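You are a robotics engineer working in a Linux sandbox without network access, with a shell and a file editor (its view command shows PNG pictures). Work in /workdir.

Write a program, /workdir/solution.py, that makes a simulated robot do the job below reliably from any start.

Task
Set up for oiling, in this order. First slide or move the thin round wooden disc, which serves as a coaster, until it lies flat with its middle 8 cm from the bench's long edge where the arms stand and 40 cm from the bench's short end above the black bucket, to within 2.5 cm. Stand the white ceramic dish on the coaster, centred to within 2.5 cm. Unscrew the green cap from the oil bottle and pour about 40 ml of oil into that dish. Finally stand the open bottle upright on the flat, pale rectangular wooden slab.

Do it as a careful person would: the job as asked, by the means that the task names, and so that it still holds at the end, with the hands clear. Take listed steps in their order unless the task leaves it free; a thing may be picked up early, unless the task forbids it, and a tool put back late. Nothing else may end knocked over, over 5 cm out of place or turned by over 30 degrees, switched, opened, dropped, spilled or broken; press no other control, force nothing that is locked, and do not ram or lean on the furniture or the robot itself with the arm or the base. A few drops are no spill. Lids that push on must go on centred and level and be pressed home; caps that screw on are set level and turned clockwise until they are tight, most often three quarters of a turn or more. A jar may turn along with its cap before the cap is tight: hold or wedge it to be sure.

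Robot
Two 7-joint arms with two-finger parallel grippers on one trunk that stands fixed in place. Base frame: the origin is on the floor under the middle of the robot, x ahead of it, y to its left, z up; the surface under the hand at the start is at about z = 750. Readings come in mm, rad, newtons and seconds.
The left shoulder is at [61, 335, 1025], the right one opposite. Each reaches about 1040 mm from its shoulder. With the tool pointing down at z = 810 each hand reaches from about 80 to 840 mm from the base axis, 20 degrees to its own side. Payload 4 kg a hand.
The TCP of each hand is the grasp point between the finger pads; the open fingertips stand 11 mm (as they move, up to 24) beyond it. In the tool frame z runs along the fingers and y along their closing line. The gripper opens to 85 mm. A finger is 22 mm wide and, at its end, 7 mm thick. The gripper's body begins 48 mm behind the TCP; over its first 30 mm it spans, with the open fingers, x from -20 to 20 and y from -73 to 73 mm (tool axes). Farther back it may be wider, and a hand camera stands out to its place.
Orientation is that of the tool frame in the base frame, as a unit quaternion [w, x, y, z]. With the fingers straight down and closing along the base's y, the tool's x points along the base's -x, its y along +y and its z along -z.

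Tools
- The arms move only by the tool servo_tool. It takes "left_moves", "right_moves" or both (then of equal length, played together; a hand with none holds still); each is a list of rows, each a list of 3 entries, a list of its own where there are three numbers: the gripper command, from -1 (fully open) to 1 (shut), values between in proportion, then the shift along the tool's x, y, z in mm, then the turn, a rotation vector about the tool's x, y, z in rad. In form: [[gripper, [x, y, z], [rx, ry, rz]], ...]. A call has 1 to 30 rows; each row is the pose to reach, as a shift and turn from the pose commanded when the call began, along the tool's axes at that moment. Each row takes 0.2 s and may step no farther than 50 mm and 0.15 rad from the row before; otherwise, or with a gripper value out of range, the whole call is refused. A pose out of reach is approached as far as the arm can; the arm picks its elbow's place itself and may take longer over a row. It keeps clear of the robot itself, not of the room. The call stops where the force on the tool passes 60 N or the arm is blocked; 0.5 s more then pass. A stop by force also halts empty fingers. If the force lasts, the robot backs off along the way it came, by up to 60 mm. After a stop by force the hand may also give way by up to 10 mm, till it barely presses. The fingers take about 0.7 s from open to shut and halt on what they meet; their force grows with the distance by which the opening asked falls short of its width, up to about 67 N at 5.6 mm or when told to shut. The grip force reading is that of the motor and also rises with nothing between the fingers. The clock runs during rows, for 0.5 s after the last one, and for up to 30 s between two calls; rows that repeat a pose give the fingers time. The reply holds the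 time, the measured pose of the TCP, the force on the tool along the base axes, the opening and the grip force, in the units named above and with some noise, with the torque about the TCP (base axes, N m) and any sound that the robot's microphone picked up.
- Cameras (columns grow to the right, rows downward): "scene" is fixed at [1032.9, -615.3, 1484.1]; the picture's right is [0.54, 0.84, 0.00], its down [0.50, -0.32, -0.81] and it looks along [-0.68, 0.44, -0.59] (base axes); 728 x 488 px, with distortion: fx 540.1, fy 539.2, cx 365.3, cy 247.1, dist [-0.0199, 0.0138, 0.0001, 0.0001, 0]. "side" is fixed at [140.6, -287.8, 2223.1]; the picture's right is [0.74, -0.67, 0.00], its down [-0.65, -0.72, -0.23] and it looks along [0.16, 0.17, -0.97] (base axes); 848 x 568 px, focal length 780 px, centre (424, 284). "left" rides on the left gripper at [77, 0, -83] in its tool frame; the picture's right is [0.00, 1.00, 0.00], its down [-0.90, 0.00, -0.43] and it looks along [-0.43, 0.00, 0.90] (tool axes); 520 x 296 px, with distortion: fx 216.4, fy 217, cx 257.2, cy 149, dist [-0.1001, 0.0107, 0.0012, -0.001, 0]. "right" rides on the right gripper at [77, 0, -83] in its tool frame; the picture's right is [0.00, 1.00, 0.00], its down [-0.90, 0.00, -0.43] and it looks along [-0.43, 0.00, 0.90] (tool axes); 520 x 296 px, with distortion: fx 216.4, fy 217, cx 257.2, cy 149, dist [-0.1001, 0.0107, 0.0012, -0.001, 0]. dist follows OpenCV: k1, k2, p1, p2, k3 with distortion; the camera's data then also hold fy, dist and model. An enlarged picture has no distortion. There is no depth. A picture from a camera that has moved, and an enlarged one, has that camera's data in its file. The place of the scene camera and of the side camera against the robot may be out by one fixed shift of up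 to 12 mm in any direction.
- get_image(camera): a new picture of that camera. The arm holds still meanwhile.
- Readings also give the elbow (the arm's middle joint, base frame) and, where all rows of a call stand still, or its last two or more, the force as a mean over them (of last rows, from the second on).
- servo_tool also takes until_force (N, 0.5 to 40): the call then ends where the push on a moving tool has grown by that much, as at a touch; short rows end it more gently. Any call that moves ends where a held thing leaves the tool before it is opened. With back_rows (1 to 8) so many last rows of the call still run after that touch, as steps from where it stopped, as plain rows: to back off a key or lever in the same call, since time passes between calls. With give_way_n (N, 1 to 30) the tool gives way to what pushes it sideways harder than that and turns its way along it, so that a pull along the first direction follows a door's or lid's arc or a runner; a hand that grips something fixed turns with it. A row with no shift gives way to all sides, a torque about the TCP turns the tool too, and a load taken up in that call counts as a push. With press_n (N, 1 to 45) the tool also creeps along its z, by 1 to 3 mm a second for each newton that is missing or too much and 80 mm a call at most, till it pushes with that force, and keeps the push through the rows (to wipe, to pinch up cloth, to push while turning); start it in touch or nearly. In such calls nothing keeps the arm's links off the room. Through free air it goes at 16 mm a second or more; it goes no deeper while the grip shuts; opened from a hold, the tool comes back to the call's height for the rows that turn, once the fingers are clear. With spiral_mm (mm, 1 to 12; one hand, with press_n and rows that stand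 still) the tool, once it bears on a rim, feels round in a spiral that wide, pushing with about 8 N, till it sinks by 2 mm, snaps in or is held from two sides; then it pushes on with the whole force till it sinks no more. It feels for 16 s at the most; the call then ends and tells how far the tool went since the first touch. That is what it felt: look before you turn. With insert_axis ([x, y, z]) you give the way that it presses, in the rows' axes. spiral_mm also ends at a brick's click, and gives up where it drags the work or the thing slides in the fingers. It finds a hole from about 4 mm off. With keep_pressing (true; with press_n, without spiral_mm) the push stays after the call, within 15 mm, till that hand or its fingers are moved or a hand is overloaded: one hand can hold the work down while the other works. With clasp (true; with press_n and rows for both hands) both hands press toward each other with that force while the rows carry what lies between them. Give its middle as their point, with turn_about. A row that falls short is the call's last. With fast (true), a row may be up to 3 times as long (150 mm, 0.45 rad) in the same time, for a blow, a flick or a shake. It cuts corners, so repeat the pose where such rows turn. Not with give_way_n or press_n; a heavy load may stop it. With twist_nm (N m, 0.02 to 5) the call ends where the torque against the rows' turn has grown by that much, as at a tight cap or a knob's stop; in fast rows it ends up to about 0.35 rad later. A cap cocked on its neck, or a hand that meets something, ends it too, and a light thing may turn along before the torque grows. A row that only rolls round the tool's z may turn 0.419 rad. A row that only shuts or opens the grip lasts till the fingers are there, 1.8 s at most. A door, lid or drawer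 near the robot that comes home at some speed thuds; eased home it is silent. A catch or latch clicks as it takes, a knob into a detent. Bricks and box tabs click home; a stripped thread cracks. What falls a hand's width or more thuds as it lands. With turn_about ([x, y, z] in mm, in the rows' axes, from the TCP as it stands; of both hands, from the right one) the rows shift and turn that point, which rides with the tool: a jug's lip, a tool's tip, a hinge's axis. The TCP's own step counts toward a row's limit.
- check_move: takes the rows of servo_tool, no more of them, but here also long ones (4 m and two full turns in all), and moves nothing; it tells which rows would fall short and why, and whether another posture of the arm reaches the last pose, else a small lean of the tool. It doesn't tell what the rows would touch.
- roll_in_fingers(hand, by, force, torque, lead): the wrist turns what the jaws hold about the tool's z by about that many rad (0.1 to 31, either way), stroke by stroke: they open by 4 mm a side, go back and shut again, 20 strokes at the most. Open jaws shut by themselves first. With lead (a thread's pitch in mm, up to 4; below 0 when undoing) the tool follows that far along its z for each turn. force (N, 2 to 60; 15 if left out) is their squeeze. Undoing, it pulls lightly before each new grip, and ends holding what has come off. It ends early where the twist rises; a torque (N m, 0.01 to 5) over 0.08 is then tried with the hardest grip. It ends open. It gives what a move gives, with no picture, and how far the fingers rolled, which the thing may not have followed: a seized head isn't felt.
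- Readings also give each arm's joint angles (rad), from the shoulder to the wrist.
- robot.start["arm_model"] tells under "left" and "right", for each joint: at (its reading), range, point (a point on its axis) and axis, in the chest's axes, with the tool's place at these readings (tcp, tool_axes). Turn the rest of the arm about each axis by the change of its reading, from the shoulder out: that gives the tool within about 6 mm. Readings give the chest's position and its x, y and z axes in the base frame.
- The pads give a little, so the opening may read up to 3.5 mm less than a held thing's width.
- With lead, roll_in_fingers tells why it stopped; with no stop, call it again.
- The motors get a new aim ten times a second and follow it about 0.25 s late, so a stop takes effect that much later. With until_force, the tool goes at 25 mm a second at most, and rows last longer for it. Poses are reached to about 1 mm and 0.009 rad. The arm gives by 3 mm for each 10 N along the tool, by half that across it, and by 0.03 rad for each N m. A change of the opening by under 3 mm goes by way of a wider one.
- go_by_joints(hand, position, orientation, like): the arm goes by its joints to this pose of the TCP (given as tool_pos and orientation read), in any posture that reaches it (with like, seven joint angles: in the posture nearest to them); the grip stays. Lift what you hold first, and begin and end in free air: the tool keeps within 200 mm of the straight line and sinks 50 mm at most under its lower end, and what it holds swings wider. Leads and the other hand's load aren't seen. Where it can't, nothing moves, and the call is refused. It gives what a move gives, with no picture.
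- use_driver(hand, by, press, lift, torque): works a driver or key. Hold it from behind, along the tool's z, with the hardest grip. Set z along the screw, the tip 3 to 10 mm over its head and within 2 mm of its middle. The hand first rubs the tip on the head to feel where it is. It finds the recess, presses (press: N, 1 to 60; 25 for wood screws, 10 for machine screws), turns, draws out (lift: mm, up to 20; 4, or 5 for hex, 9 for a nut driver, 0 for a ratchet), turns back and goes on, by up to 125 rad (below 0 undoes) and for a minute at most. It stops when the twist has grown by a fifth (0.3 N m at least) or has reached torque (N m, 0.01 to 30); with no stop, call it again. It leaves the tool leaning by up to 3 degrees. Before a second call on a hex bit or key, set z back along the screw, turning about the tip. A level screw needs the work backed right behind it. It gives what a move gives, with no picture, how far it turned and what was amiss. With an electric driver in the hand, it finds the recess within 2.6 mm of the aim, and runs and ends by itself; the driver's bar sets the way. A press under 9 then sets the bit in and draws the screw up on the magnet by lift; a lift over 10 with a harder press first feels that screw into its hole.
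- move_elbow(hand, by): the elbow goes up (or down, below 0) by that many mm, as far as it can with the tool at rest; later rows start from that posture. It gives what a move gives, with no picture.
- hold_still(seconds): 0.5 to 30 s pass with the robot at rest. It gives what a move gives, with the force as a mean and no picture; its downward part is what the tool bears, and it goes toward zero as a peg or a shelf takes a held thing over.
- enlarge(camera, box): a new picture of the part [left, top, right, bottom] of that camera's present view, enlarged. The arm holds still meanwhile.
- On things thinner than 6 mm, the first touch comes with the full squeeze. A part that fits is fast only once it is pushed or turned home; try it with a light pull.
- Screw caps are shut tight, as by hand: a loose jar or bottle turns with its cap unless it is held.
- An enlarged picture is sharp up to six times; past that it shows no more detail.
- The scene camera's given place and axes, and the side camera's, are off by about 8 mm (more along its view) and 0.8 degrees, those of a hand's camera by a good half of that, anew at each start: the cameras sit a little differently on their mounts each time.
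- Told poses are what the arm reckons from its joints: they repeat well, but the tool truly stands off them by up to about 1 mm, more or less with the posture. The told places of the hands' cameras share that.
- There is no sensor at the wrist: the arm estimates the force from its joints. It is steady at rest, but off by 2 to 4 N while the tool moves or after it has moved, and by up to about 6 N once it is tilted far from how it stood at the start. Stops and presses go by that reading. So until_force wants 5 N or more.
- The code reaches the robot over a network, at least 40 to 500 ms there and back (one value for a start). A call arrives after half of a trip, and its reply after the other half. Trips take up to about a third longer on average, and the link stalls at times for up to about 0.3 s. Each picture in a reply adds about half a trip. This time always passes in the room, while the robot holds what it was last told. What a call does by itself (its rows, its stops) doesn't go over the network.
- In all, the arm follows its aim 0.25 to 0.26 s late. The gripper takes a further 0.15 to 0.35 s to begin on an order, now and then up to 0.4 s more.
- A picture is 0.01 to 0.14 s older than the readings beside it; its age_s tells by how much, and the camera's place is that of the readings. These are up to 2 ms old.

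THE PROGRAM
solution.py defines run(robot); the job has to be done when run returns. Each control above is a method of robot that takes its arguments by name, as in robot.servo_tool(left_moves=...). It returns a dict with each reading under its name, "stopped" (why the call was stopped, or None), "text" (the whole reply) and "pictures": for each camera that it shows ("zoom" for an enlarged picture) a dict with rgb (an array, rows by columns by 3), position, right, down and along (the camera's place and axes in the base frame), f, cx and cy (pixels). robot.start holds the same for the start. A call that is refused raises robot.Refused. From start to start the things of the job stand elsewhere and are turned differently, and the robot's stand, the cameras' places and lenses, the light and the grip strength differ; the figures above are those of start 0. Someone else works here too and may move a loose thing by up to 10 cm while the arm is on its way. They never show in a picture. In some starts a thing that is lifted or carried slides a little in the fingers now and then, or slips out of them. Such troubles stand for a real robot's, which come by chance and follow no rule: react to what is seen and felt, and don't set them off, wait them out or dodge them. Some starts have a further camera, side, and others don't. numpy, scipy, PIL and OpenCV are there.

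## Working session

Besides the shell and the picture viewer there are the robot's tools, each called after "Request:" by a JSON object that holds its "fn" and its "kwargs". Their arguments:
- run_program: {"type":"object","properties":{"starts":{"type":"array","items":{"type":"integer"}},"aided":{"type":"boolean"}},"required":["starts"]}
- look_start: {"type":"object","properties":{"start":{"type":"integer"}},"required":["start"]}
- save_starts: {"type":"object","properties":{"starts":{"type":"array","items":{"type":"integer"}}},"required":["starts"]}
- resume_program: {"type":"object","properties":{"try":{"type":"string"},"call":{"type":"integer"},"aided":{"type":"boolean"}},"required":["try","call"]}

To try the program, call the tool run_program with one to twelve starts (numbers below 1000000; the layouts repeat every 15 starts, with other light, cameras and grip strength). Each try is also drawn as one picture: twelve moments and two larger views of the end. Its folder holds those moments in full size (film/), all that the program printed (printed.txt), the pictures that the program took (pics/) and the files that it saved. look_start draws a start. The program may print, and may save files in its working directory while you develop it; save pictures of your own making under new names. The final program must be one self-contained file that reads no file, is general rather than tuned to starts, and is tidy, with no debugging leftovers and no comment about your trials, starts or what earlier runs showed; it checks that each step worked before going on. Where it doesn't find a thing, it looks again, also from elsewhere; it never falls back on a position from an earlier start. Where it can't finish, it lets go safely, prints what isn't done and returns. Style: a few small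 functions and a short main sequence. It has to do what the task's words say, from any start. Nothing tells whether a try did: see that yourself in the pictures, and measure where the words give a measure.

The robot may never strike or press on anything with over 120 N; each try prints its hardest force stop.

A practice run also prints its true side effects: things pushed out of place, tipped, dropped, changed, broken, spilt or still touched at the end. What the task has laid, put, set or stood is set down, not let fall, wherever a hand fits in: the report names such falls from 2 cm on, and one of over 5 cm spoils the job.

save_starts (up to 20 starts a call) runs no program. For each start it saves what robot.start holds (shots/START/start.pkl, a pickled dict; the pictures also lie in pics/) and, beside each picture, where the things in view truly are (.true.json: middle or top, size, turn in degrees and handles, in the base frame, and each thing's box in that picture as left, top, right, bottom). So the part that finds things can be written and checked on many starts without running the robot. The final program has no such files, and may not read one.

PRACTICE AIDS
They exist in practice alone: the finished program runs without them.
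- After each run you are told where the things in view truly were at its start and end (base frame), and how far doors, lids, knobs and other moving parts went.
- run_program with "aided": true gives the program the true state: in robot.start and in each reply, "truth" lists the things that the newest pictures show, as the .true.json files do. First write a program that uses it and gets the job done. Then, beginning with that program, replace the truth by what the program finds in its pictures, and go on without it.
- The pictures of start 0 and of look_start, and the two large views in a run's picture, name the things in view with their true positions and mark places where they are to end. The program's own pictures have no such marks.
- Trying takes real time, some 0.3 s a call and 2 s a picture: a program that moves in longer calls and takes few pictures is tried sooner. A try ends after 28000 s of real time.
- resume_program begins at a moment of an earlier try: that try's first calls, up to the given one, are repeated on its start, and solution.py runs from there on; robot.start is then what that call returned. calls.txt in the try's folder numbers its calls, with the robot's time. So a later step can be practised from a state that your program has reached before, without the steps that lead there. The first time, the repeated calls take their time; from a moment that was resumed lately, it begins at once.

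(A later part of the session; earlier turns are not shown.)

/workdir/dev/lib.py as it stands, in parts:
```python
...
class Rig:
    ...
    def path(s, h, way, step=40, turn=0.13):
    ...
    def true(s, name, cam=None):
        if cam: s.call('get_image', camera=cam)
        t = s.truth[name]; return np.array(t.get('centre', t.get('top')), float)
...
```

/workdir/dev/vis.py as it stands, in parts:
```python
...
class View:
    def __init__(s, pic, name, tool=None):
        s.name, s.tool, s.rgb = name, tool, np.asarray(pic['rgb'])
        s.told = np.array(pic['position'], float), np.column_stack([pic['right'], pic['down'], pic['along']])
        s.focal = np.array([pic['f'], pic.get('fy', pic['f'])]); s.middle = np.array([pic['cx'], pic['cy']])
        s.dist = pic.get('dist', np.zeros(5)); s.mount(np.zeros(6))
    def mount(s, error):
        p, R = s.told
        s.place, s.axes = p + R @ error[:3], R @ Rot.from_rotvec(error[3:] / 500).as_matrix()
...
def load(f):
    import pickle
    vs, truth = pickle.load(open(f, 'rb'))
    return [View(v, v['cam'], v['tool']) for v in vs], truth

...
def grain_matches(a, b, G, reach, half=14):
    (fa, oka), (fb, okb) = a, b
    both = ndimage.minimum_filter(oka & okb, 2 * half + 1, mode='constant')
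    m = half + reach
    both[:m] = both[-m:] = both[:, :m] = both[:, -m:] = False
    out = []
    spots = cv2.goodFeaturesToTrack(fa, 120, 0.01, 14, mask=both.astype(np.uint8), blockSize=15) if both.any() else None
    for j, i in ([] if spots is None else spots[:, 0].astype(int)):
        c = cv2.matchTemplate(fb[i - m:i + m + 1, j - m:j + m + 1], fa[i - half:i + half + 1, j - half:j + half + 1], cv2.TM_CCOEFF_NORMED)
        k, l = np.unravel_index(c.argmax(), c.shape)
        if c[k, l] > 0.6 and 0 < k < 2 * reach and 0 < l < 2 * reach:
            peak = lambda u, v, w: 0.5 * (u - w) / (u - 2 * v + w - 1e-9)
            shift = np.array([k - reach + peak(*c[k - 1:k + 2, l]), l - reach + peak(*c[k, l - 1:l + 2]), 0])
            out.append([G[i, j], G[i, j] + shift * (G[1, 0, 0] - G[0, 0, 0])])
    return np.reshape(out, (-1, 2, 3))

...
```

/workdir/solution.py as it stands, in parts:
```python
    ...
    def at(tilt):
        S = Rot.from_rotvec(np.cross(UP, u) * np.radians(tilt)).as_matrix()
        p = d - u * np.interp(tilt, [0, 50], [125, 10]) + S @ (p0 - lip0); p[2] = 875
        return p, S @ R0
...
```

```bash
cd /workdir; cat > /tmp/lay.py <<'E'
import sys; sys.path.insert(0,'/workdir/dev')
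import pickle, numpy as np, json, glob, cv2
S=pickle.load(open('my/sets.pkl','rb'))
tiles=[]
for k in sorted(S):
    v,t,c=S[k]
    for f in glob.glob(f'shots/{k}/**/*.true.json',recursive=True):
        j=json.load(open(f))
        for th in (j if isinstance(j,list) else j.get('things',[])):
            t.setdefault(th['name'],th)
    im=np.full((420,560,3),255,np.uint8)
    P=lambda x,y:(int((560-y)/3),int((1100-x)/2.7)) if False else (int((600-y)/2.7),int((1080-x)/2.7))
    b=t['carving bench']['top']
    cv2.rectangle(im,P(b[0]-350,b[1]+680),P(b[0]+350,b[1]-680),(0,0,0),1)
    cv2.circle(im,P(b[0]-270,b[1]+280),int(55/2.7),(0,200,0),1)
    for y in (335,-335): cv2.circle(im,P(60,y),15,(90,90,90),-1)
    for n,th in t.items():
        if 'centre' not in th or n=='oil bottle cap': continue
        c0=th['centre']
        if 'corners' in th:
            cv2.polylines(im,[np.array([P(*q[:2]) for q in th['corners']])],True,(200,200,200)); continue
        s=th['size']; col={'thin plinth':(0,160,0),'oil dish':(255,0,0),'oil bottle':(0,0,255),'square plinth':(0,140,255)}.get(n,(120,120,120))
        if n in('thin plinth','oil dish','oil bottle','wax cake'): cv2.circle(im,P(*c0[:2]),int(s[0]/2/2.7),col,2)
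        else:
            a=np.radians(th['yaw']); R=np.array([[np.cos(a),-np.sin(a)],[np.sin(a),np.cos(a)]])
            sx,sy=s[0],s[1]
            if th.get('tilt',0)>60: sx,sy=s[0],s[2]
            pts=np.array([[1,1],[1,-1],[-1,-1],[-1,1]])*[sx/2,sy/2]@R.T+c0[:2]
            cv2.polylines(im,[np.array([P(*q) for q in pts])],True,col,2 if col[0]!=120 else 1)
        if col[0]==120: cv2.putText(im,str(int(th['foot_top_z'][1]-750)),P(*c0[:2]),0,0.35,(0,0,0))
    cv2.putText(im,str(k),(5,20),0,0.7,(0,0,0))
    tiles.append(im)
    print(k,'corner',b[0]-350,b[1]+680,*[(n.split()[-1][:4],[int(a) for a in t[n]['centre'][:2]]) for n in('thin plinth','oil dish','oil bottle','square plinth')],t['square plinth']['yaw'], sorted(set(t)-{'thin plinth','oil dish','oil bottle','square plinth'}) if k<2 else '')
tiles.append(tiles[0]*0+255)
cv2.imwrite('my/m.png',np.vstack([np.hstack(tiles[i:i+4]) for i in range(0,16,4)]))
E
python /tmp/lay.py
```

```text
0 corner 260.0 330.0 ('plin', [413, -517]) ('dish', [571, 83]) ('bott', [395, 248]) ('plin', [607, -265]) 89.0 ['carving bench', 'cotton rag', 'oil bottle cap', 'paint brush', 'pale torso blank', 'sanding block', 'sandpaper sheet', 'small torso blank', 'spired puppet head', 'wax cake']
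1 corner 360.0 380.0 ('plin', [645, -180]) ('dish', [755, 152]) ('bott', [607, 110]) ('plin', [564, -35]) -87.0 ['carving bench', 'oil bottle cap', 'paint brush', 'pale torso blank', 'sanding block', 'sandpaper sheet', 'small torso blank', 'wax cake']
2 corner 310.0 430.0 ('plin', [482, -348]) ('dish', [744, 277]) ('bott', [378, 198]) ('plin', [652, -146]) -64.0 
3 corner 310.0 430.0 ('plin', [530, -105]) ('dish', [701, 76]) ('bott', [409, 370]) ('plin', [535, 63]) 66.0 
4 corner 310.0 330.0 ('plin', [401, -170]) ('dish', [911, 177]) ('bott', [373, 288]) ('plin', [560, -4]) -166.0 
5 corner 310.0 330.0 ('plin', [432, -415]) ('dish', [580, 93]) ('bott', [454, 124]) ('plin', [645, -167]) -130.0 
6 corner 310.0 330.0 ('plin', [528, -404]) ('dish', [659, 104]) ('bott', [593, 302]) ('plin', [591, -126]) 121.0 
7 corner 260.0 380.0 ('plin', [432, -437]) ('dish', [563, 95]) ('bott', [328, 254]) ('plin', [581, -149]) 1.0 
8 corner 360.0 380.0 ('plin', [594, -233]) ('dish', [873, 222]) ('bott', [598, 255]) ('plin', [646, 86]) -54.0 
9 corner 310.0 330.0 ('plin', [532, -437]) ('dish', [937, 237]) ('bott', [362, 254]) ('plin', [638, -36]) 151.0 
10 corner 210.0 280.0 ('plin', [539, -325]) ('dish', [866, 208]) ('bott', [473, -68]) ('plin', [591, -19]) 175.0 
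11 corner 360.0 380.0 ('plin', [470, -213]) ('dish', [941, 253]) ('bott', [434, 316]) ('plin', [755, 143]) 135.0 
12 corner 360.0 380.0 ('plin', [542, -428]) ('dish', [830, 146]) ('bott', [534, 259]) ('plin', [632, -66]) 18.0 
13 corner 360.0 330.0 ('plin', [547, -57]) ('dish', [694, 84]) ('bott', [794, 67]) ('plin', [662, -244]) -95.0 
14 corner 260.0 330.0 ('plin', [345, -258]) ('dish', [578, 75]) ('bott', [350, 235]) ('plin', [589, -159]) -36.0 
```

View /workdir/my/m.png

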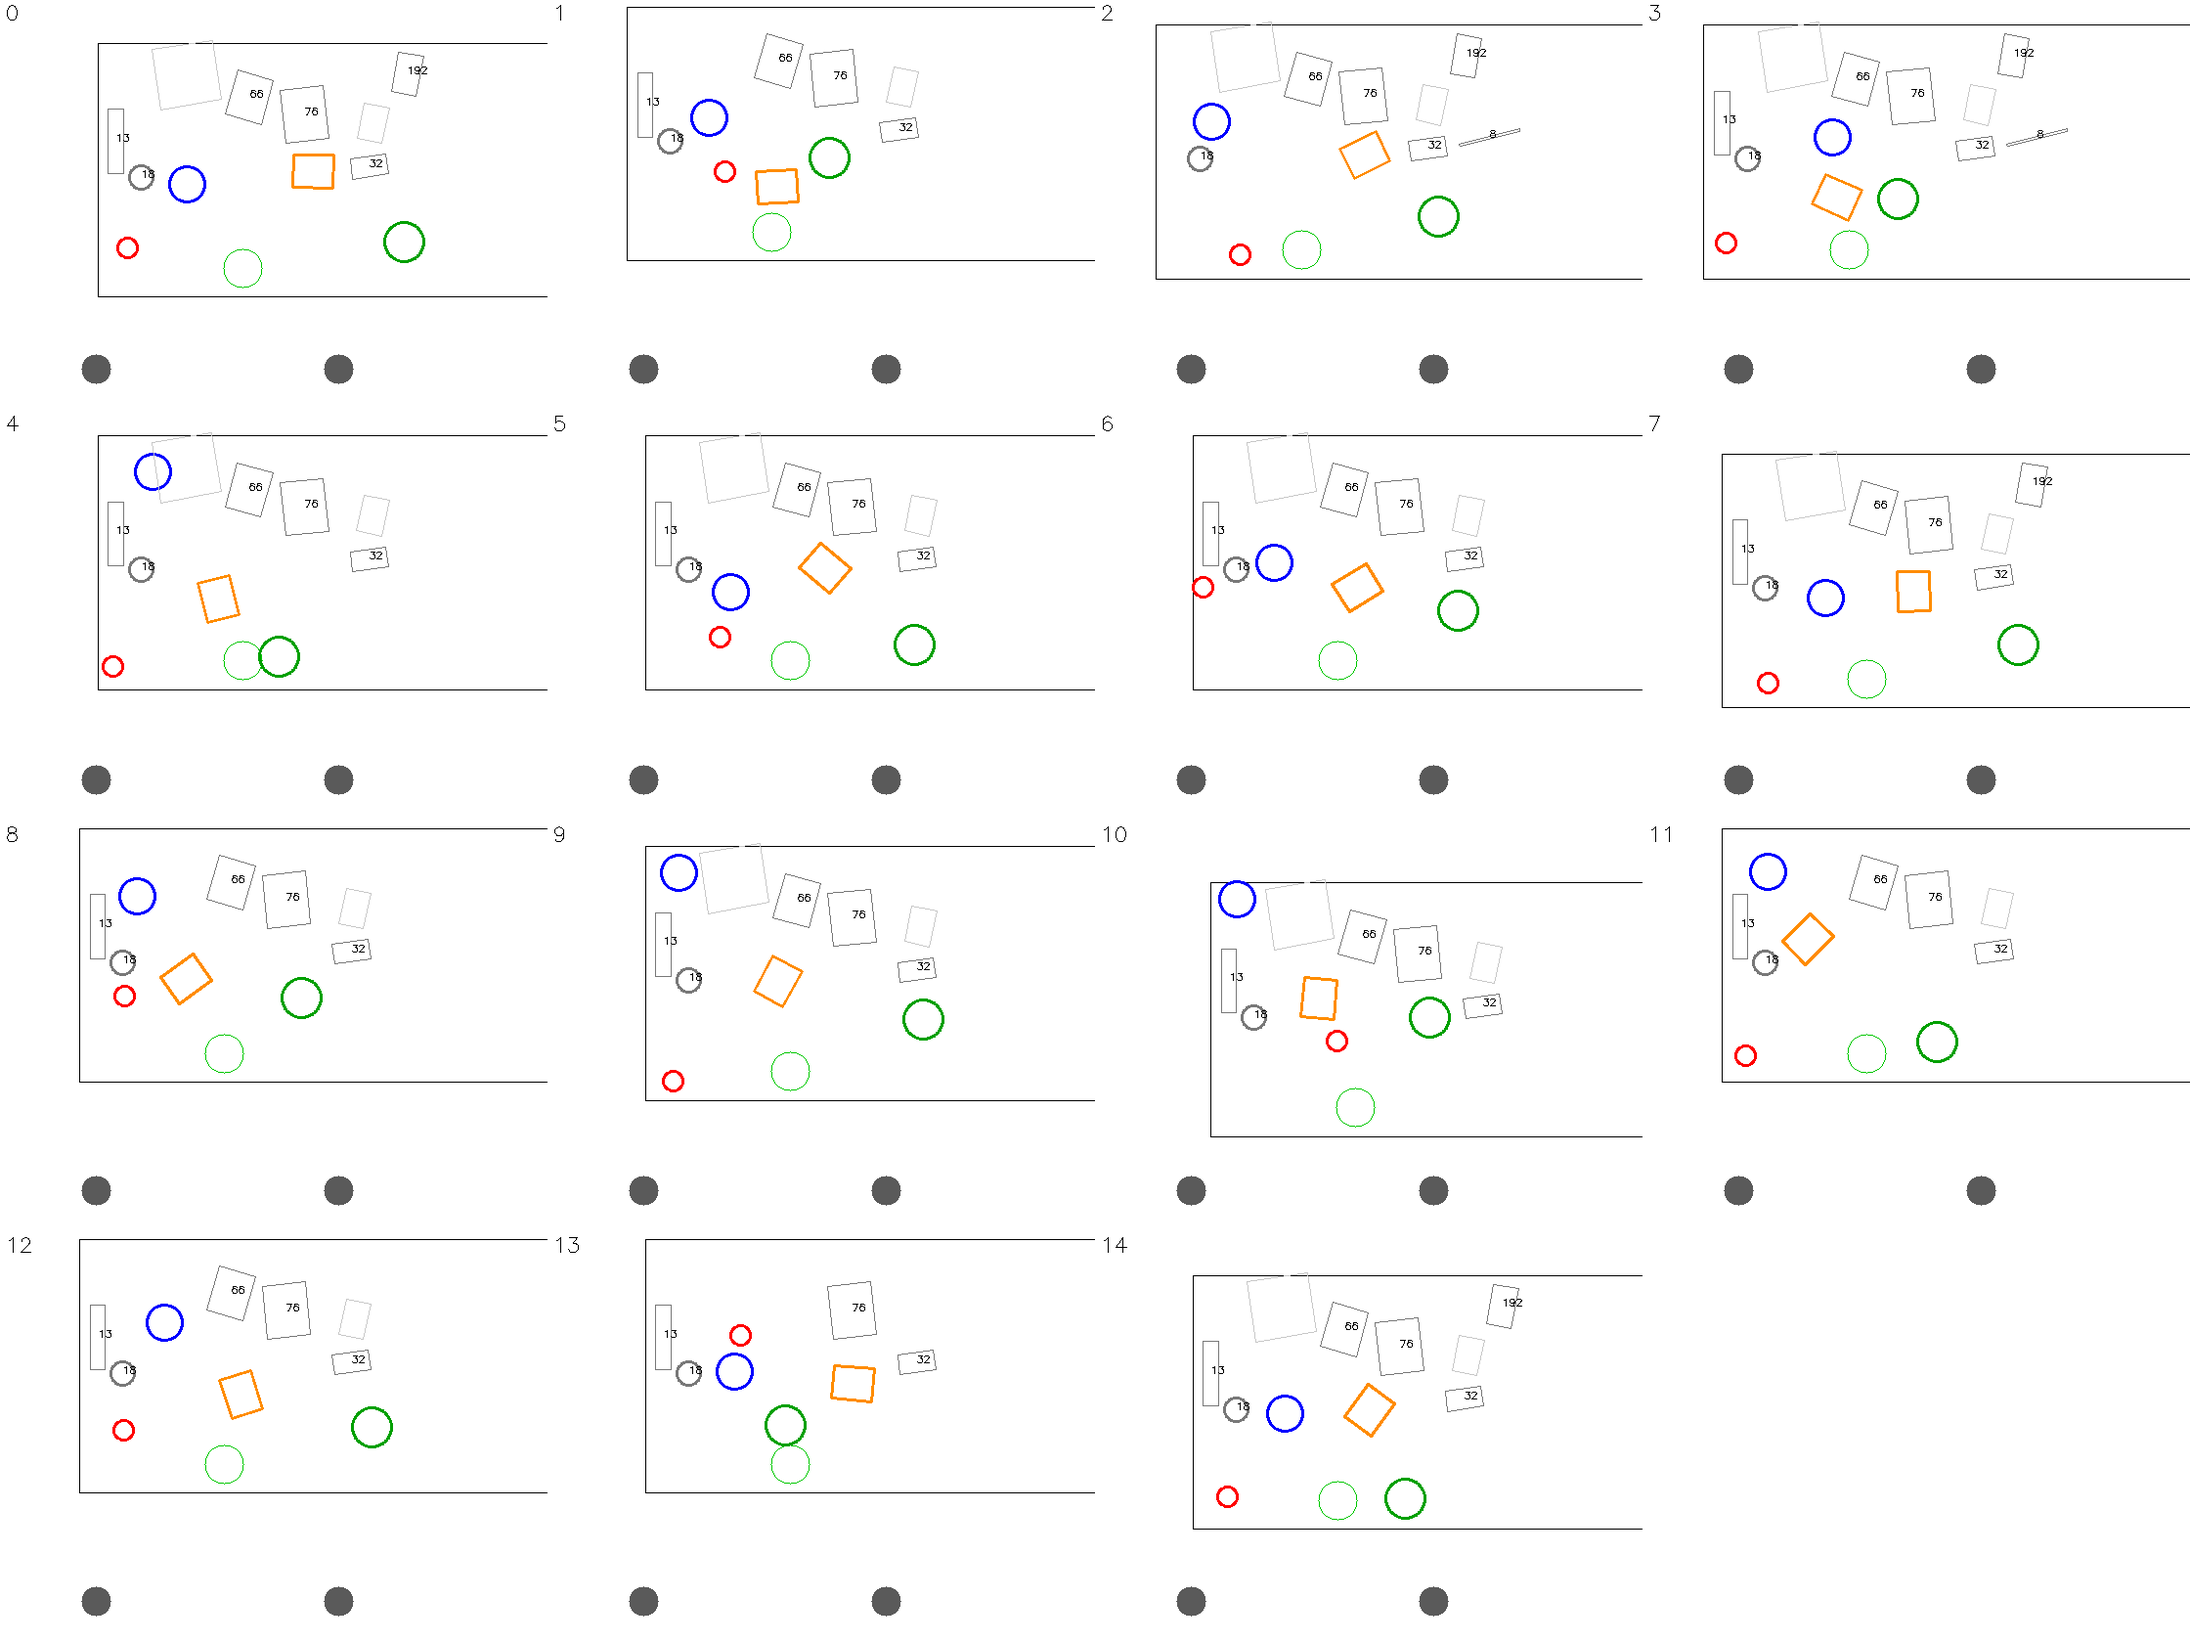

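```bash
mkdir -p /workdir/dev/parts; cd /workdir; cat > dev/parts/a_head.py <<'E'
"""Set up for oiling: coaster to its place, dish on it, cap off, 40 ml of oil in, bottle on the slab.

Things are found with the hand cameras by their known outlines. Lengths are in mm, angles in degrees,
places in the base frame. The place of a thing is the middle of its foot.
"""
import cv2
import numpy as np
from scipy import ndimage
from scipy.optimize import least_squares
from scipy.spatial.transform import Rotation

BENCH = 750.0
WORK_AREA = (160, 1060, -800, 480)
COASTER_FROM_CORNER = np.array([80.0, -400.0, 0.0])
DOSE_ML = 40.0

RADIUS = {"coaster": 55.0, "dish": 50.0, "bottle": 28.0, "cap": 15.5, "slab": 71.0}
HEIGHT = {"coaster": 30.0, "dish": 41.0, "bottle": 161.0, "cap": 16.0, "slab": 25.0}
SLAB_CORNERS = np.array([[55, 45], [-55, 45], [-55, -45], [55, -45], [55, 45]])
UP = np.array([0.0, 0.0, 1.0])


class Trouble(Exception):
    """A step did not go as it should."""


# ---------------------------------------------------------------- geometry

def heading(azimuth):
    a = np.radians(azimuth)
    return np.stack([np.cos(a), np.sin(a), np.zeros_like(a)], -1)


def turn(axis, angle):
    return Rotation.from_rotvec(np.multiply.outer(np.radians(angle), axis)).as_matrix()


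def tool_axes(azimuth, pitch=90):
    """Fingers towards the azimuth and pitched below level, the camera on top (or ahead, if straight down)."""
    level = np.array([[0, 0, 1], [0, -1, 0], [1, 0, 0]])
    return turn(UP, azimuth) @ turn([0, 1, 0], pitch) @ level


def bearing(vector):
    return np.degrees(np.arctan2(vector[1], vector[0]))


def apart(a, b):
    return np.linalg.norm((a - b)[..., :2], axis=-1)


def beyond(value, low, high):
    return np.maximum(0, np.maximum(low - value, value - high))


def grid(area, step, z):
    x, y = np.meshgrid(np.arange(*area[:2], step), np.arange(*area[2:], step), indexing="ij")
    return np.dstack([x, y, np.full(x.shape, float(z))])


def around(place, reach):
    return place[0] - reach, place[0] + reach, place[1] - reach, place[1] + reach


def circle(radius, count=120):
    """Points of a level circle, and their outward normals."""
    normals = heading(np.arange(count) * 360 / count)
    return radius * normals, normals


def polyline(corners):
    """Points along straight edges that run anticlockwise, and their outward normals."""
    corners = np.column_stack([corners, np.zeros(len(corners))])
    points, normals = [], []
    for a, b in zip(corners[:-1], corners[1:]):
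        length = np.linalg.norm(b - a)
        for s in np.arange(4, length - 3, 2):
            points.append(a + (b - a) * s / length)
            normals.append(np.cross(b - a, UP) / length)
    return np.array(points), np.array(normals)

E
cat > dev/parts/b_vision.py <<'E'

# ---------------------------------------------------------------- cameras

class View:
    """A picture from a hand's camera, mapped onto the room."""

    def __init__(self, picture, arm):
        self.arm, self.tool, self.gap = arm, arm.pose, arm.gap
        self.rgb = np.float32(picture["rgb"])
        self.told = np.array(picture["position"]), np.column_stack([picture[k] for k in ("right", "down", "along")])
        self.lens = np.array([[picture["f"], 0, picture["cx"]],
                              [0, picture.get("fy", picture["f"]), picture["cy"]], [0, 0, 1]])
        self.dist = np.float64(picture.get("dist", np.zeros(5)))

    @property
    def pose(self):
        """The camera's place and axes, corrected for how it sits on its mount."""
        (place, axes), error = self.told, self.arm.mount_error
        return place + axes @ error[:3], axes @ Rotation.from_rotvec(error[3:] / 500).as_matrix()

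    def pixels(self, points):
        place, axes = self.pose
        local = (points - place) @ axes
        x, y = np.moveaxis(local[..., :2] / np.maximum(local[..., 2:], 1), -1, 0)
        r = np.minimum(x * x + y * y, 4)
        k1, k2, p1, p2, k3 = self.dist
        k = 1 + r * (k1 + r * (k2 + r * k3))
        bent = [x * k + 2 * p1 * x * y + p2 * (r + 2 * x * x), y * k + p1 * (r + 2 * y * y) + 2 * p2 * x * y]
        return np.stack(bent, -1) * np.diag(self.lens)[:2] + self.lens[:2, 2]

    def rays(self, pixels):
        """The directions of pixels in the camera's own axes."""
        flat = np.float64(pixels).reshape(-1, 1, 2)
        xy = cv2.undistortPointsIter(flat, self.lens, self.dist, None, None, (3, 30, 1e-9))[:, 0]
        return np.column_stack([xy, np.ones(len(xy))])

    def meet(self, rays, z):
        place, axes = self.pose
        ways = rays @ axes.T
        return place + ways * (z - place[2]) / ways[:, 2:]

    def framed(self, pixels):
        return np.all((pixels > 1) & (pixels < np.array(self.rgb.shape[1::-1]) - 2), -1)

    def behind_hand(self, points):
        tcp, axes = self.tool
        eye, ways = (self.pose[0] - tcp) @ axes, (points - self.pose[0]) @ axes
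        share = (eye[0] - 16) / np.maximum(-ways[..., 0], 1e-6)
        y, z = np.abs(eye[1] + share * ways[..., 1]), eye[2] + share * ways[..., 2]
        fingers = (z < 27 - 0.15 * self.gap) & (y > self.gap / 2 - 12)
        return (share < 1) & (y < 43 + self.gap / 2) & ((z < -42) | fingers)

    def sample(self, points):
        """The colours at a grid of points, and which of the points are in sight."""
        pixels = self.pixels(points)
        colours = cv2.remap(self.rgb, np.float32(np.clip(pixels, -9, 9999)), None, cv2.INTER_LINEAR)
        return colours, self.framed(pixels) & ~self.behind_hand(points)


def grain(view, points):
    """The fine light and dark pattern at a grid of points, and where it is in sight."""
    colours, seen = view.sample(points)
    light = np.log(colours.mean(2) + 10)
    fine = cv2.GaussianBlur(light, (0, 0), 0.8) - cv2.GaussianBlur(light, (0, 0), 4)
    return np.tanh(fine / 0.05), ndimage.binary_erosion(seen, iterations=4)


def summit(scores):
    """The cell of a map's highest score, to a fraction of a cell."""
    cell = np.array(np.unravel_index(scores.argmax(), scores.shape))
    near = np.pad(scores, 1, mode="edge")[cell[0]:cell[0] + 3, cell[1]:cell[1] + 3]
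    return cell + [0.5 * (a - c) / (a - 2 * b + c - 1e-9) for a, b, c in (near[:, 1], near[1])]


def match_grain(first, second, reach, half=14):
    """Pairs of cells that show the same spot of the bench in two grain maps."""
    (a, seen_a), (b, seen_b), wide = first, second, half + reach
    shared = ndimage.minimum_filter(seen_a & seen_b, 2 * half + 1, mode="constant")
    spots = cv2.goodFeaturesToTrack(a, 120, 0.01, 14, mask=np.uint8(shared), blockSize=15)
    b, pairs = np.pad(b, wide), []
    for j, i in [] if spots is None else spots[:, 0].astype(int):
        patch = a[i - half:i + half + 1, j - half:j + half + 1]
        likeness = cv2.matchTemplate(b[i:i + 2 * wide + 1, j:j + 2 * wide + 1], patch, cv2.TM_CCOEFF_NORMED)
        shift = summit(likeness) - reach
        if likeness.max() > 0.6 and np.abs(shift).max() < reach - 0.6:
            pairs.append([[i, j], [i, j] + shift])
    return np.reshape(pairs, (-1, 2, 2))


def calibrate(arms, views):
    """Find how the cameras sit on their mounts, so that all views agree about the grain of the bench."""
    cells = grid(WORK_AREA, 2, BENCH)

    def misfit(errors):
        for arm, error in zip(arms, errors.reshape(-1, 6)):
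            arm.mount_error = error
        return np.vstack([(a.meet(ra, BENCH) - b.meet(rb, BENCH))[:, :2] for a, ra, b, rb in matches])

    errors = np.concatenate([arm.mount_error for arm in arms])
    for reach, scales in ((18, (12, 6, 3)), (6, (3, 1.5)), (3, (1, 0.7))):
        grains, matches = [grain(view, cells) for view in views], []
        for i, j in zip(*np.triu_indices(len(views), 1)):
            spots = cells[0, 0] + 2 * match_grain(grains[i], grains[j], reach) @ np.eye(2, 3)
            if len(spots):
                a, b = views[i], views[j]
                matches.append((a, a.rays(a.pixels(spots[:, 0])), b, b.rays(b.pixels(spots[:, 1]))))
        if not matches:
            raise Trouble("the cameras do not show the bench")
        for scale in np.repeat(scales, 2):
            trust = 1 / (1 + np.sum(misfit(errors) ** 2, 1, keepdims=True) / scale ** 2)
            errors = least_squares(lambda e: np.append(misfit(e) * trust, e / 4), errors, max_nfev=3).x
        misfit(errors)
    for arm in arms:
        samples = [view.sample(cells[120:240, 150:500]) for view in views if view.arm is arm]
        arm.bench_tint = np.median(np.concatenate([warmth(colours[seen]) for colours, seen in samples]))


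# ---------------------------------------------------------------- finding things

OUTLINES = {  # outline, its turns, its height over the thing's foot, the thing's warmth against the bench's
    "corner": (polyline([(690, -300), (690, 0), (0, 0), (0, -900)]), [0], 0, (-0.2, 0.2)),
    "coaster": (circle(54.5), [0], HEIGHT["coaster"], (-0.08, 0.25)),
    "dish": (circle(49.3), [0], HEIGHT["dish"], (-0.6, -0.1)),
    "slab": (polyline(SLAB_CORNERS), range(0, 180, 3), HEIGHT["slab"], (-0.03, 0.3)),
}


def warmth(colours):
    return np.log((colours[..., 0] + 8) / (colours[..., 2] + 8))


def edge_maps(views, cells):
    """For each cell, over the views that see it: edge direction (as a doubled angle), warmth, and if seen."""
    edges, tints, count = 0, 0, 0
    for view in views:
        colours, seen = view.sample(cells)
        seen = ndimage.binary_erosion(seen, iterations=2, border_value=1)
        logs = cv2.GaussianBlur(np.log(colours + 25), (0, 0), 0.7)
        channels = np.dstack([logs.mean(2), 2 * (logs[..., 0] - logs[..., 2])])
        dx, dy = np.gradient(channels, cells[1, 0, 0] - cells[0, 0, 0], axis=(0, 1))
        strength = np.sqrt((dx ** 2 + dy ** 2).sum(2)) + 1e-9
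        edges = edges + seen * ((dx + 1j * dy) ** 2).sum(2) / strength / (strength + 0.03)
        tints = tints + seen * (warmth(colours) - view.arm.bench_tint)
        count = count + seen
    return edges / np.maximum(count, 1), tints / np.maximum(count, 1), count > 0


def mean_along(field, offsets, weights=1):
    """The weighted mean of a map over a set of offsets (in cells), for every placing of the set."""
    base = np.floor(offsets[:, :2]).astype(int)
    part, half = offsets[:, :2] - base, np.abs(base).max() + 2
    kernel = np.zeros((2 * half + 1, 2 * half + 1), np.float32)
    for corner in np.ndindex(2, 2):
        np.add.at(kernel, tuple((base + corner + half).T), weights * np.where(corner, part, 1 - part).prod(1))
    return cv2.filter2D(np.float32(field), -1, kernel / len(base), borderType=cv2.BORDER_CONSTANT)


def find_outline(views, name, area, foot=BENCH, step=2.0):
    """The score, place and turn of the best fit of a thing's outline."""
    (points, normals), turns, height, tint_range = OUTLINES[name]
    cells = grid(area, step, foot + height)
    edges, tints, seen = edge_maps(views, cells)
    miscoloured = seen * np.minimum(beyond(tints, *tint_range) / 0.1, 1)
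    fits = []
    for angle in turns:
        rim, out = points @ turn(UP, angle).T / step, normals @ turn(UP, angle).T
        wanted = (out[:, 0] + 1j * out[:, 1]) ** 2
        scores = mean_along(edges.real, rim, wanted.real) + mean_along(edges.imag, rim, wanted.imag)
        scores -= 0.4 * mean_along(miscoloured, rim - out * 7 / step)
        scores /= np.maximum(mean_along(seen, rim), 0.7)
        fits.append((scores.max(), np.append(cells[0, 0, :2] + step * summit(scores), foot), angle))
    return max(fits, key=lambda fit: fit[0])

E
cat > dev/offline.py <<'E'
import pickle, sys, numpy as np, types
sys.path.insert(0,'/workdir/dev')
def program(parts='a_head b_vision'):
    m=types.ModuleType('m')
    exec(''.join(open(f'/workdir/dev/parts/{p}.py').read() for p in parts.split()), m.__dict__)
    return m
class A:
    def __init__(s,n): s.side=n; s.mount_error=np.zeros(6); s.gap=85; s.pose=None; s.bench_tint=0
def raw(k):
    f=f'/workdir/runs/{"009" if k in (0,4,10) else "010"}_start{k}/views.pkl'
    return pickle.load(open(f,'rb'))
def views(m,k):
    vs,truth=raw(k); arms={n:A(n) for n in('left','right')}; out=[]
    for v in vs:
        if v['cam'] in arms:
            a=arms[v['cam']]; a.pose=tuple(v['tool'][:2]); out.append(m.View(v,a))
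    return list(arms.values()),out,truth
E
cat > /tmp/t1.py <<'E'
import sys,time; sys.path.insert(0,'/workdir/dev')
from offline import *
m=program(); cal={}
N={'coaster':'thin plinth','dish':'oil dish','slab':'square plinth'}
for k in range(15):
    arms,vs,t=views(m,k); t0=time.time()
    m.calibrate(arms,vs); cal[k]=[(a.mount_error,a.bench_tint) for a in arms]; t1=time.time()
    b=t['carving bench']['top']; s,p,a=m.find_outline(vs,'corner',m.WORK_AREA)
    o=[f'corner {s:.2f} {(p[:2]-[b[0]-350,b[1]+680]).round(1)}']
    for n,tn in N.items():
        s,p,a=m.find_outline(vs,n,m.WORK_AREA); o.append(f'{n} {s:.2f} {(p[:2]-t[tn]["centre"][:2]).round(1)}')
    print(k,len(vs),f'{t1-t0:.1f}s {time.time()-t1:.1f}s',*o,flush=True)
pickle.dump(cal,open('/workdir/my/cal.pkl','wb'))
E
python /tmp/t1.py
```

```text
0 8 3.6s 4.9s corner 0.52 [-0.4 -0.2] coaster 0.65 [-2.4  0.8] dish 0.72 [-1.  -0.1] slab 0.66 [-2.1  0.6]
1 8 3.8s 4.9s corner 0.52 [ 2.  -3.4] coaster 0.56 [ 0.1 -1. ] dish 0.64 [-0.2 -2.2] slab 0.59 [-0.6 -1.3]
2 8 3.5s 4.9s corner 0.54 [ 1.3 -2.5] coaster 0.62 [-0.4 -1.1] dish 0.63 [-1.4 -2.5] slab 0.65 [-0.3 -1.1]
3 8 3.5s 4.9s corner 0.52 [ 0.7 -1.2] coaster 0.62 [-0.8 -0.8] dish 0.67 [-1.1 -2.3] slab 0.61 [-0.8 -0.9]
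4 8 2.9s 4.9s corner 0.50 [-0.1  0.9] coaster 0.65 [-0.6  0.9] dish 0.61 [-1.3  1.8] slab 0.65 [-1.2  0.6]
5 8 3.7s 4.9s corner 0.52 [ 0.9 -1.3] coaster 0.66 [-0.2  1.3] dish 0.70 [-0.5 -0.6] slab 0.64 [-0.3  0.9]
6 8 3.6s 4.4s corner 0.49 [ 0.7 -2.4] coaster 0.57 [-2.4  0.2] dish 0.63 [-2.1 -2.3] slab 0.59 [-2.  -0.8]
7 8 3.2s 4.9s corner 0.53 [ 0.2 -0.3] coaster 0.59 [-1.1  2.1] dish 0.72 [-1.6 -0.3] slab 0.63 [-2.1  1. ]
8 8 3.3s 4.9s corner 0.50 [ 1.4 -0.4] coaster 0.59 [-1.2  0.4] dish 0.60 [-1.1 -1.2] slab 0.61 [-0.4 -0.6]
9 8 3.6s 4.9s corner 0.49 [-0.4 -3.3] coaster 0.54 [-0.5 -0.5] dish 0.65 [-3.4 -2.2] slab 0.61 [-1.6 -0.3]
10 8 2.9s 4.7s corner 0.55 [-1.2 -1.5] coaster 0.65 [-0.1  0. ] dish 0.70 [-1.4 -1. ] slab 0.67 [-0.3 -0.3]
11 8 3.1s 4.9s corner 0.48 [ 0.8 -2.7] coaster 0.63 [-0.6 -0.5] dish 0.58 [-2.2 -1.7] slab 0.57 [-1.3 -1.3]
12 8 3.6s 5.0s corner 0.49 [ 0.5 -1.4] coaster 0.54 [ 0.9 -0.3] dish 0.59 [-1.8 -1.4] slab 0.61 [-0.6 -0.1]
13 8 3.7s 4.9s corner 0.53 [ 2.8 -1.3] coaster 0.63 [ 0.4 -0.2] dish 0.69 [-0.6 -1. ] slab 0.59 [0.9 0.2]
14 8 3.3s 4.6s corner 0.56 [ 1.5 -1.5] coaster 0.67 [-0.5  0.4] dish 0.71 [-1.6 -1.2] slab 0.66 [-1.2  0.3]
```

```bash
cd /workdir; cat > dev/parts/c_cap.py <<'E'

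def green_patches(view):
    """The outlines, in pixels, of the green patches of a picture."""
    red, green, blue = cv2.split(cv2.resize(cv2.GaussianBlur(view.rgb, (0, 0), 0.6), None, fx=3, fy=3))
    greenness = (green - np.maximum(red * np.exp(0.6 * (0.3 - view.arm.bench_tint)), blue)) / (green + red + 20)
    mask = cv2.morphologyEx(np.uint8(greenness > 0.04), cv2.MORPH_OPEN, np.ones((5, 5)))
    mask = cv2.morphologyEx(mask, cv2.MORPH_CLOSE, np.ones((13, 13)))
    contours = cv2.findContours(mask, cv2.RETR_EXTERNAL, cv2.CHAIN_APPROX_NONE)[0]
    return [(contour[:, 0] - 1) / 3 for contour in contours if cv2.contourArea(contour) > 500]


def fit_green(view, patch, span, guess, free=2):
    """The misfit and the place of a bottle whose green parts, spanning these heights, would give this patch."""
    shape = np.vstack([circle(RADIUS["cap"], 36)[0] + z * UP for z in span])
    ways = heading(np.arange(0, 360, 15))[:, :2].T
    outermost = patch[np.argmax(patch @ ways, 0)]
    ways = ways[:, view.framed(outermost)]
    scale = np.linalg.norm(guess + span[0] * UP - view.pose[0]) / view.lens[0, 0]

    def misfit(moved):
        place = np.append(moved, guess[free:])
        return scale * ((view.pixels(place + shape) @ ways).max(0) - (patch @ ways).max(0))

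    if ways.shape[1] < 10:
        return np.inf, guess
    fit = least_squares(misfit, guess[:free], loss="soft_l1")
    return np.sqrt(np.mean(fit.fun ** 2)), np.append(fit.x, guess[free:])

E
cat > /tmp/t2.py <<'E'
import sys,time; sys.path.insert(0,'/workdir/dev')
from offline import *
import cv2
m=program('a_head b_vision c_cap'); cal=pickle.load(open('/workdir/my/cal.pkl','rb'))
tiles=[]
for k in range(15):
    arms,vs,t=views(m,k)
    for a,c in zip(arms,cal[k]): a.mount_error,a.bench_tint=c
    b=np.array(t['oil bottle']['centre'][:2]+[750.]); o=[]; row=[]
    for v in vs:
        uv=v.pixels(b+[0,0,150]); P=m.green_patches(v)
        if v.framed(uv) and not v.behind_hand(b+[0,0,150]):
            im=cv2.warpAffine(v.rgb,np.array([[4,0,70-4*uv[0]],[0,4,70-4*uv[1]]]),(140,140),flags=cv2.INTER_LINEAR)
            for p in P: 
                for q in (p[::4]-uv)*4+70: cv2.circle(im,(int(q[0]),int(q[1])),0,(255,0,255))
            row.append(im)
        for p in P:
            g=v.meet(v.rays(p.mean(0)),900)[0]-[0,0,150]
            if not(160<g[0]<1060 and -800<g[1]<480): continue
            e,pl=m.fit_green(v,p,(137,161),g)
            o.append(f'{v.arm.side[0]} {e:.1f} {(pl-b)[:2].round(1)}')
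    print(k,[round(float(a.bench_tint),2) for a in arms],*o,sep=' | ')
    tiles.append(np.hstack((row+[np.zeros((140,140,3))]*5)[:5]))
tiles.append(tiles[0]*0)
cv2.imwrite('/workdir/my/m.png',np.hstack([np.vstack(tiles[:8]),np.vstack(tiles[8:])])[...,::-1])
E
python /tmp/t2.py
```

```text
0 | [0.36, 0.38] | r 3.8 [-122.7 -234.4] | l 1.2 [0.8 5.4] | l 6.5 [-72.5  11.6] | l 2.4 [-1.6  6.9] | l 17.1 [-9.7 91.7] | l 2.0 [-1.   0.7]
1 | [0.35, 0.33] | r 4.1 [4.5 4. ] | r 21.5 [-299.9  -85.2] | l 6.1 [-226.6  251.7] | l 4.3 [-220.4   19.5] | l 3.5 [0.6 0.2] | l 5.3 [ 1.4 -1.3] | l 23.8 [-188.1  253.7] | l 3.9 [-1.7 -1.2] | r 4.2 [-0.6  0. ] | r 3.3 [-228.2 -142. ] | r 2.1 [1.1 6.9]
2 | [0.36, 0.33] | l 17.3 [-74.2 184.9] | l 3.3 [-1.7  3.4] | l 4.2 [-0.1 -0.5] | l 17.8 [ 19.8 185.1]
3 | [0.33, 0.32] | r 3.9 [ -90.  -263.2] | l 1.8 [0.8 1.4] | l 11.3 [-64.   52.9] | l 3.9 [-1.2  6.8] | l 19.4 [-6.4 10.2]
4 | [0.34, 0.27] | r 3.9 [ -58.8 -252.5] | l 11.7 [-43.4 120.8] | l 3.2 [-3.2  7.8] | l 2.8 [-1.5  0.9] | l 17.1 [19.5 55.6]
5 | [0.38, 0.4] | r inf [  1.4 -16.4] | l 2.0 [ 1.4 -0. ] | l 11.7 [-130.   167.9] | l 2.2 [-0.4  1.4] | l 29.7 [-48.6 234.6] | l 5.1 [-0.2  1.4] | r 7.8 [ 223.4 -864.3] | r 2.9 [-0.8  6.8]
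6 | [0.34, 0.32] | r 2.6 [1.1 2.6] | r 9.0 [-277.3 -235.2] | l 2.2 [2.2 0.4] | l 9.5 [-271.4    0.9] | l 1.8 [-0.   1.4] | l 27.0 [-190.7   51.9] | l 2.6 [-1.6 -2. ]
7 | [0.35, 0.39] | l 1.6 [ 37.6 103.4] | l 2.7 [-3.3  4.8] | l 2.3 [-2.4  0.6] | l 21.7 [ 57.  115.2]
8 | [0.33, 0.43] | r 1.6 [3.3 5. ] | r 11.7 [-251.8 -192.5] | l 4.9 [ 2.9 -1. ] | l 12.5 [-211.9  175.8] | l 1.6 [1.7 4.5] | l 4.0 [-210.1 -115.1] | l 7.6 [-2.4 -7.5] | l 10.5 [15.6 69.9] | l 25.8 [-185.1  119.4] | l 2.9 [-0.8 -0.9] | r 11.9 [ 116.2 -946.7] | r 3.5 [-215.7 -294.4] | r 10.8 [  53.4 -968.1]
9 | [0.37, 0.38] | r 3.6 [ -49.5 -235.3] | l 2.0 [-0.5 -1.2] | l 14.1 [-42.6  61.8] | l 2.9 [-2.6  1.5] | l 2.6 [-1.9 -1.5] | l 27.8 [ 39.4 101.5]
10 | [0.28, 0.35] | r 2.9 [1.  1.7] | l 3.4 [ 1.5 -2.5] | l 17.1 [-170.3  359. ] | l 4.3 [ 0.5 -0.1] | l 5.1 [ 76.  315.8] | l 17.2 [-101.3  399.4] | l 4.1 [-0.4 -4.8] | r 4.0 [ 2.8 -1.5] | r 3.8 [-1.1  1.7]
11 | [0.34, 0.33] | r 3.0 [2.  2.9] | r 25.0 [-163.4 -159.2] | l 2.9 [1.2 0.2] | l 28.2 [-153.4   63.9] | l 2.7 [-0.6  3.1] | l 4.5 [ -46.1 -182.2] | l 30.6 [-20.3  44.1] | r 3.2 [ -55.4 -344.1]
12 | [0.31, 0.28] | r 5.6 [-168.3 -288.9] | l 2.6 [ 0.4 -0.2] | l 19.5 [-192.6   48.3] | l 2.0 [-0.4  1.9] | l 4.4 [-145.6 -121.6] | l 3.3 [-1.6 -1.1] | l 6.7 [76.8 65.1] | l 25.3 [-120.6  115.2] | l 2.3 [-1.7 -0.8] | r 3.5 [-152.6 -288.4]
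13 | [0.39, 0.39] | r 12.7 [-468.8  -50.2] | l 1.3 [13.2 -2.3] | l 11.9 [-447.4  195.6] | l 3.9 [-406.3   49.9] | l 4.0 [4.5 3.7] | l 3.0 [-1.1 -0.1] | l 28.0 [-374.9  284.7] | r 4.0 [0.8 2.3] | r 3.7 [-408.8 -115.5]
14 | [0.36, 0.37] | l 1.4 [0.3 0.2] | l 12.1 [-45.3  87.3] | l 2.4 [-2.7  2.3] | l 6.8 [204.1  43.3] | l 3.2 [-1.3 -0.8] | l 27.0 [ 38.5 116. ][ WARN:0@2.282] global loadsave.cpp:1063 imwrite_ Unsupported depth image for selected encoder is fallbacked to CV_8U.
```

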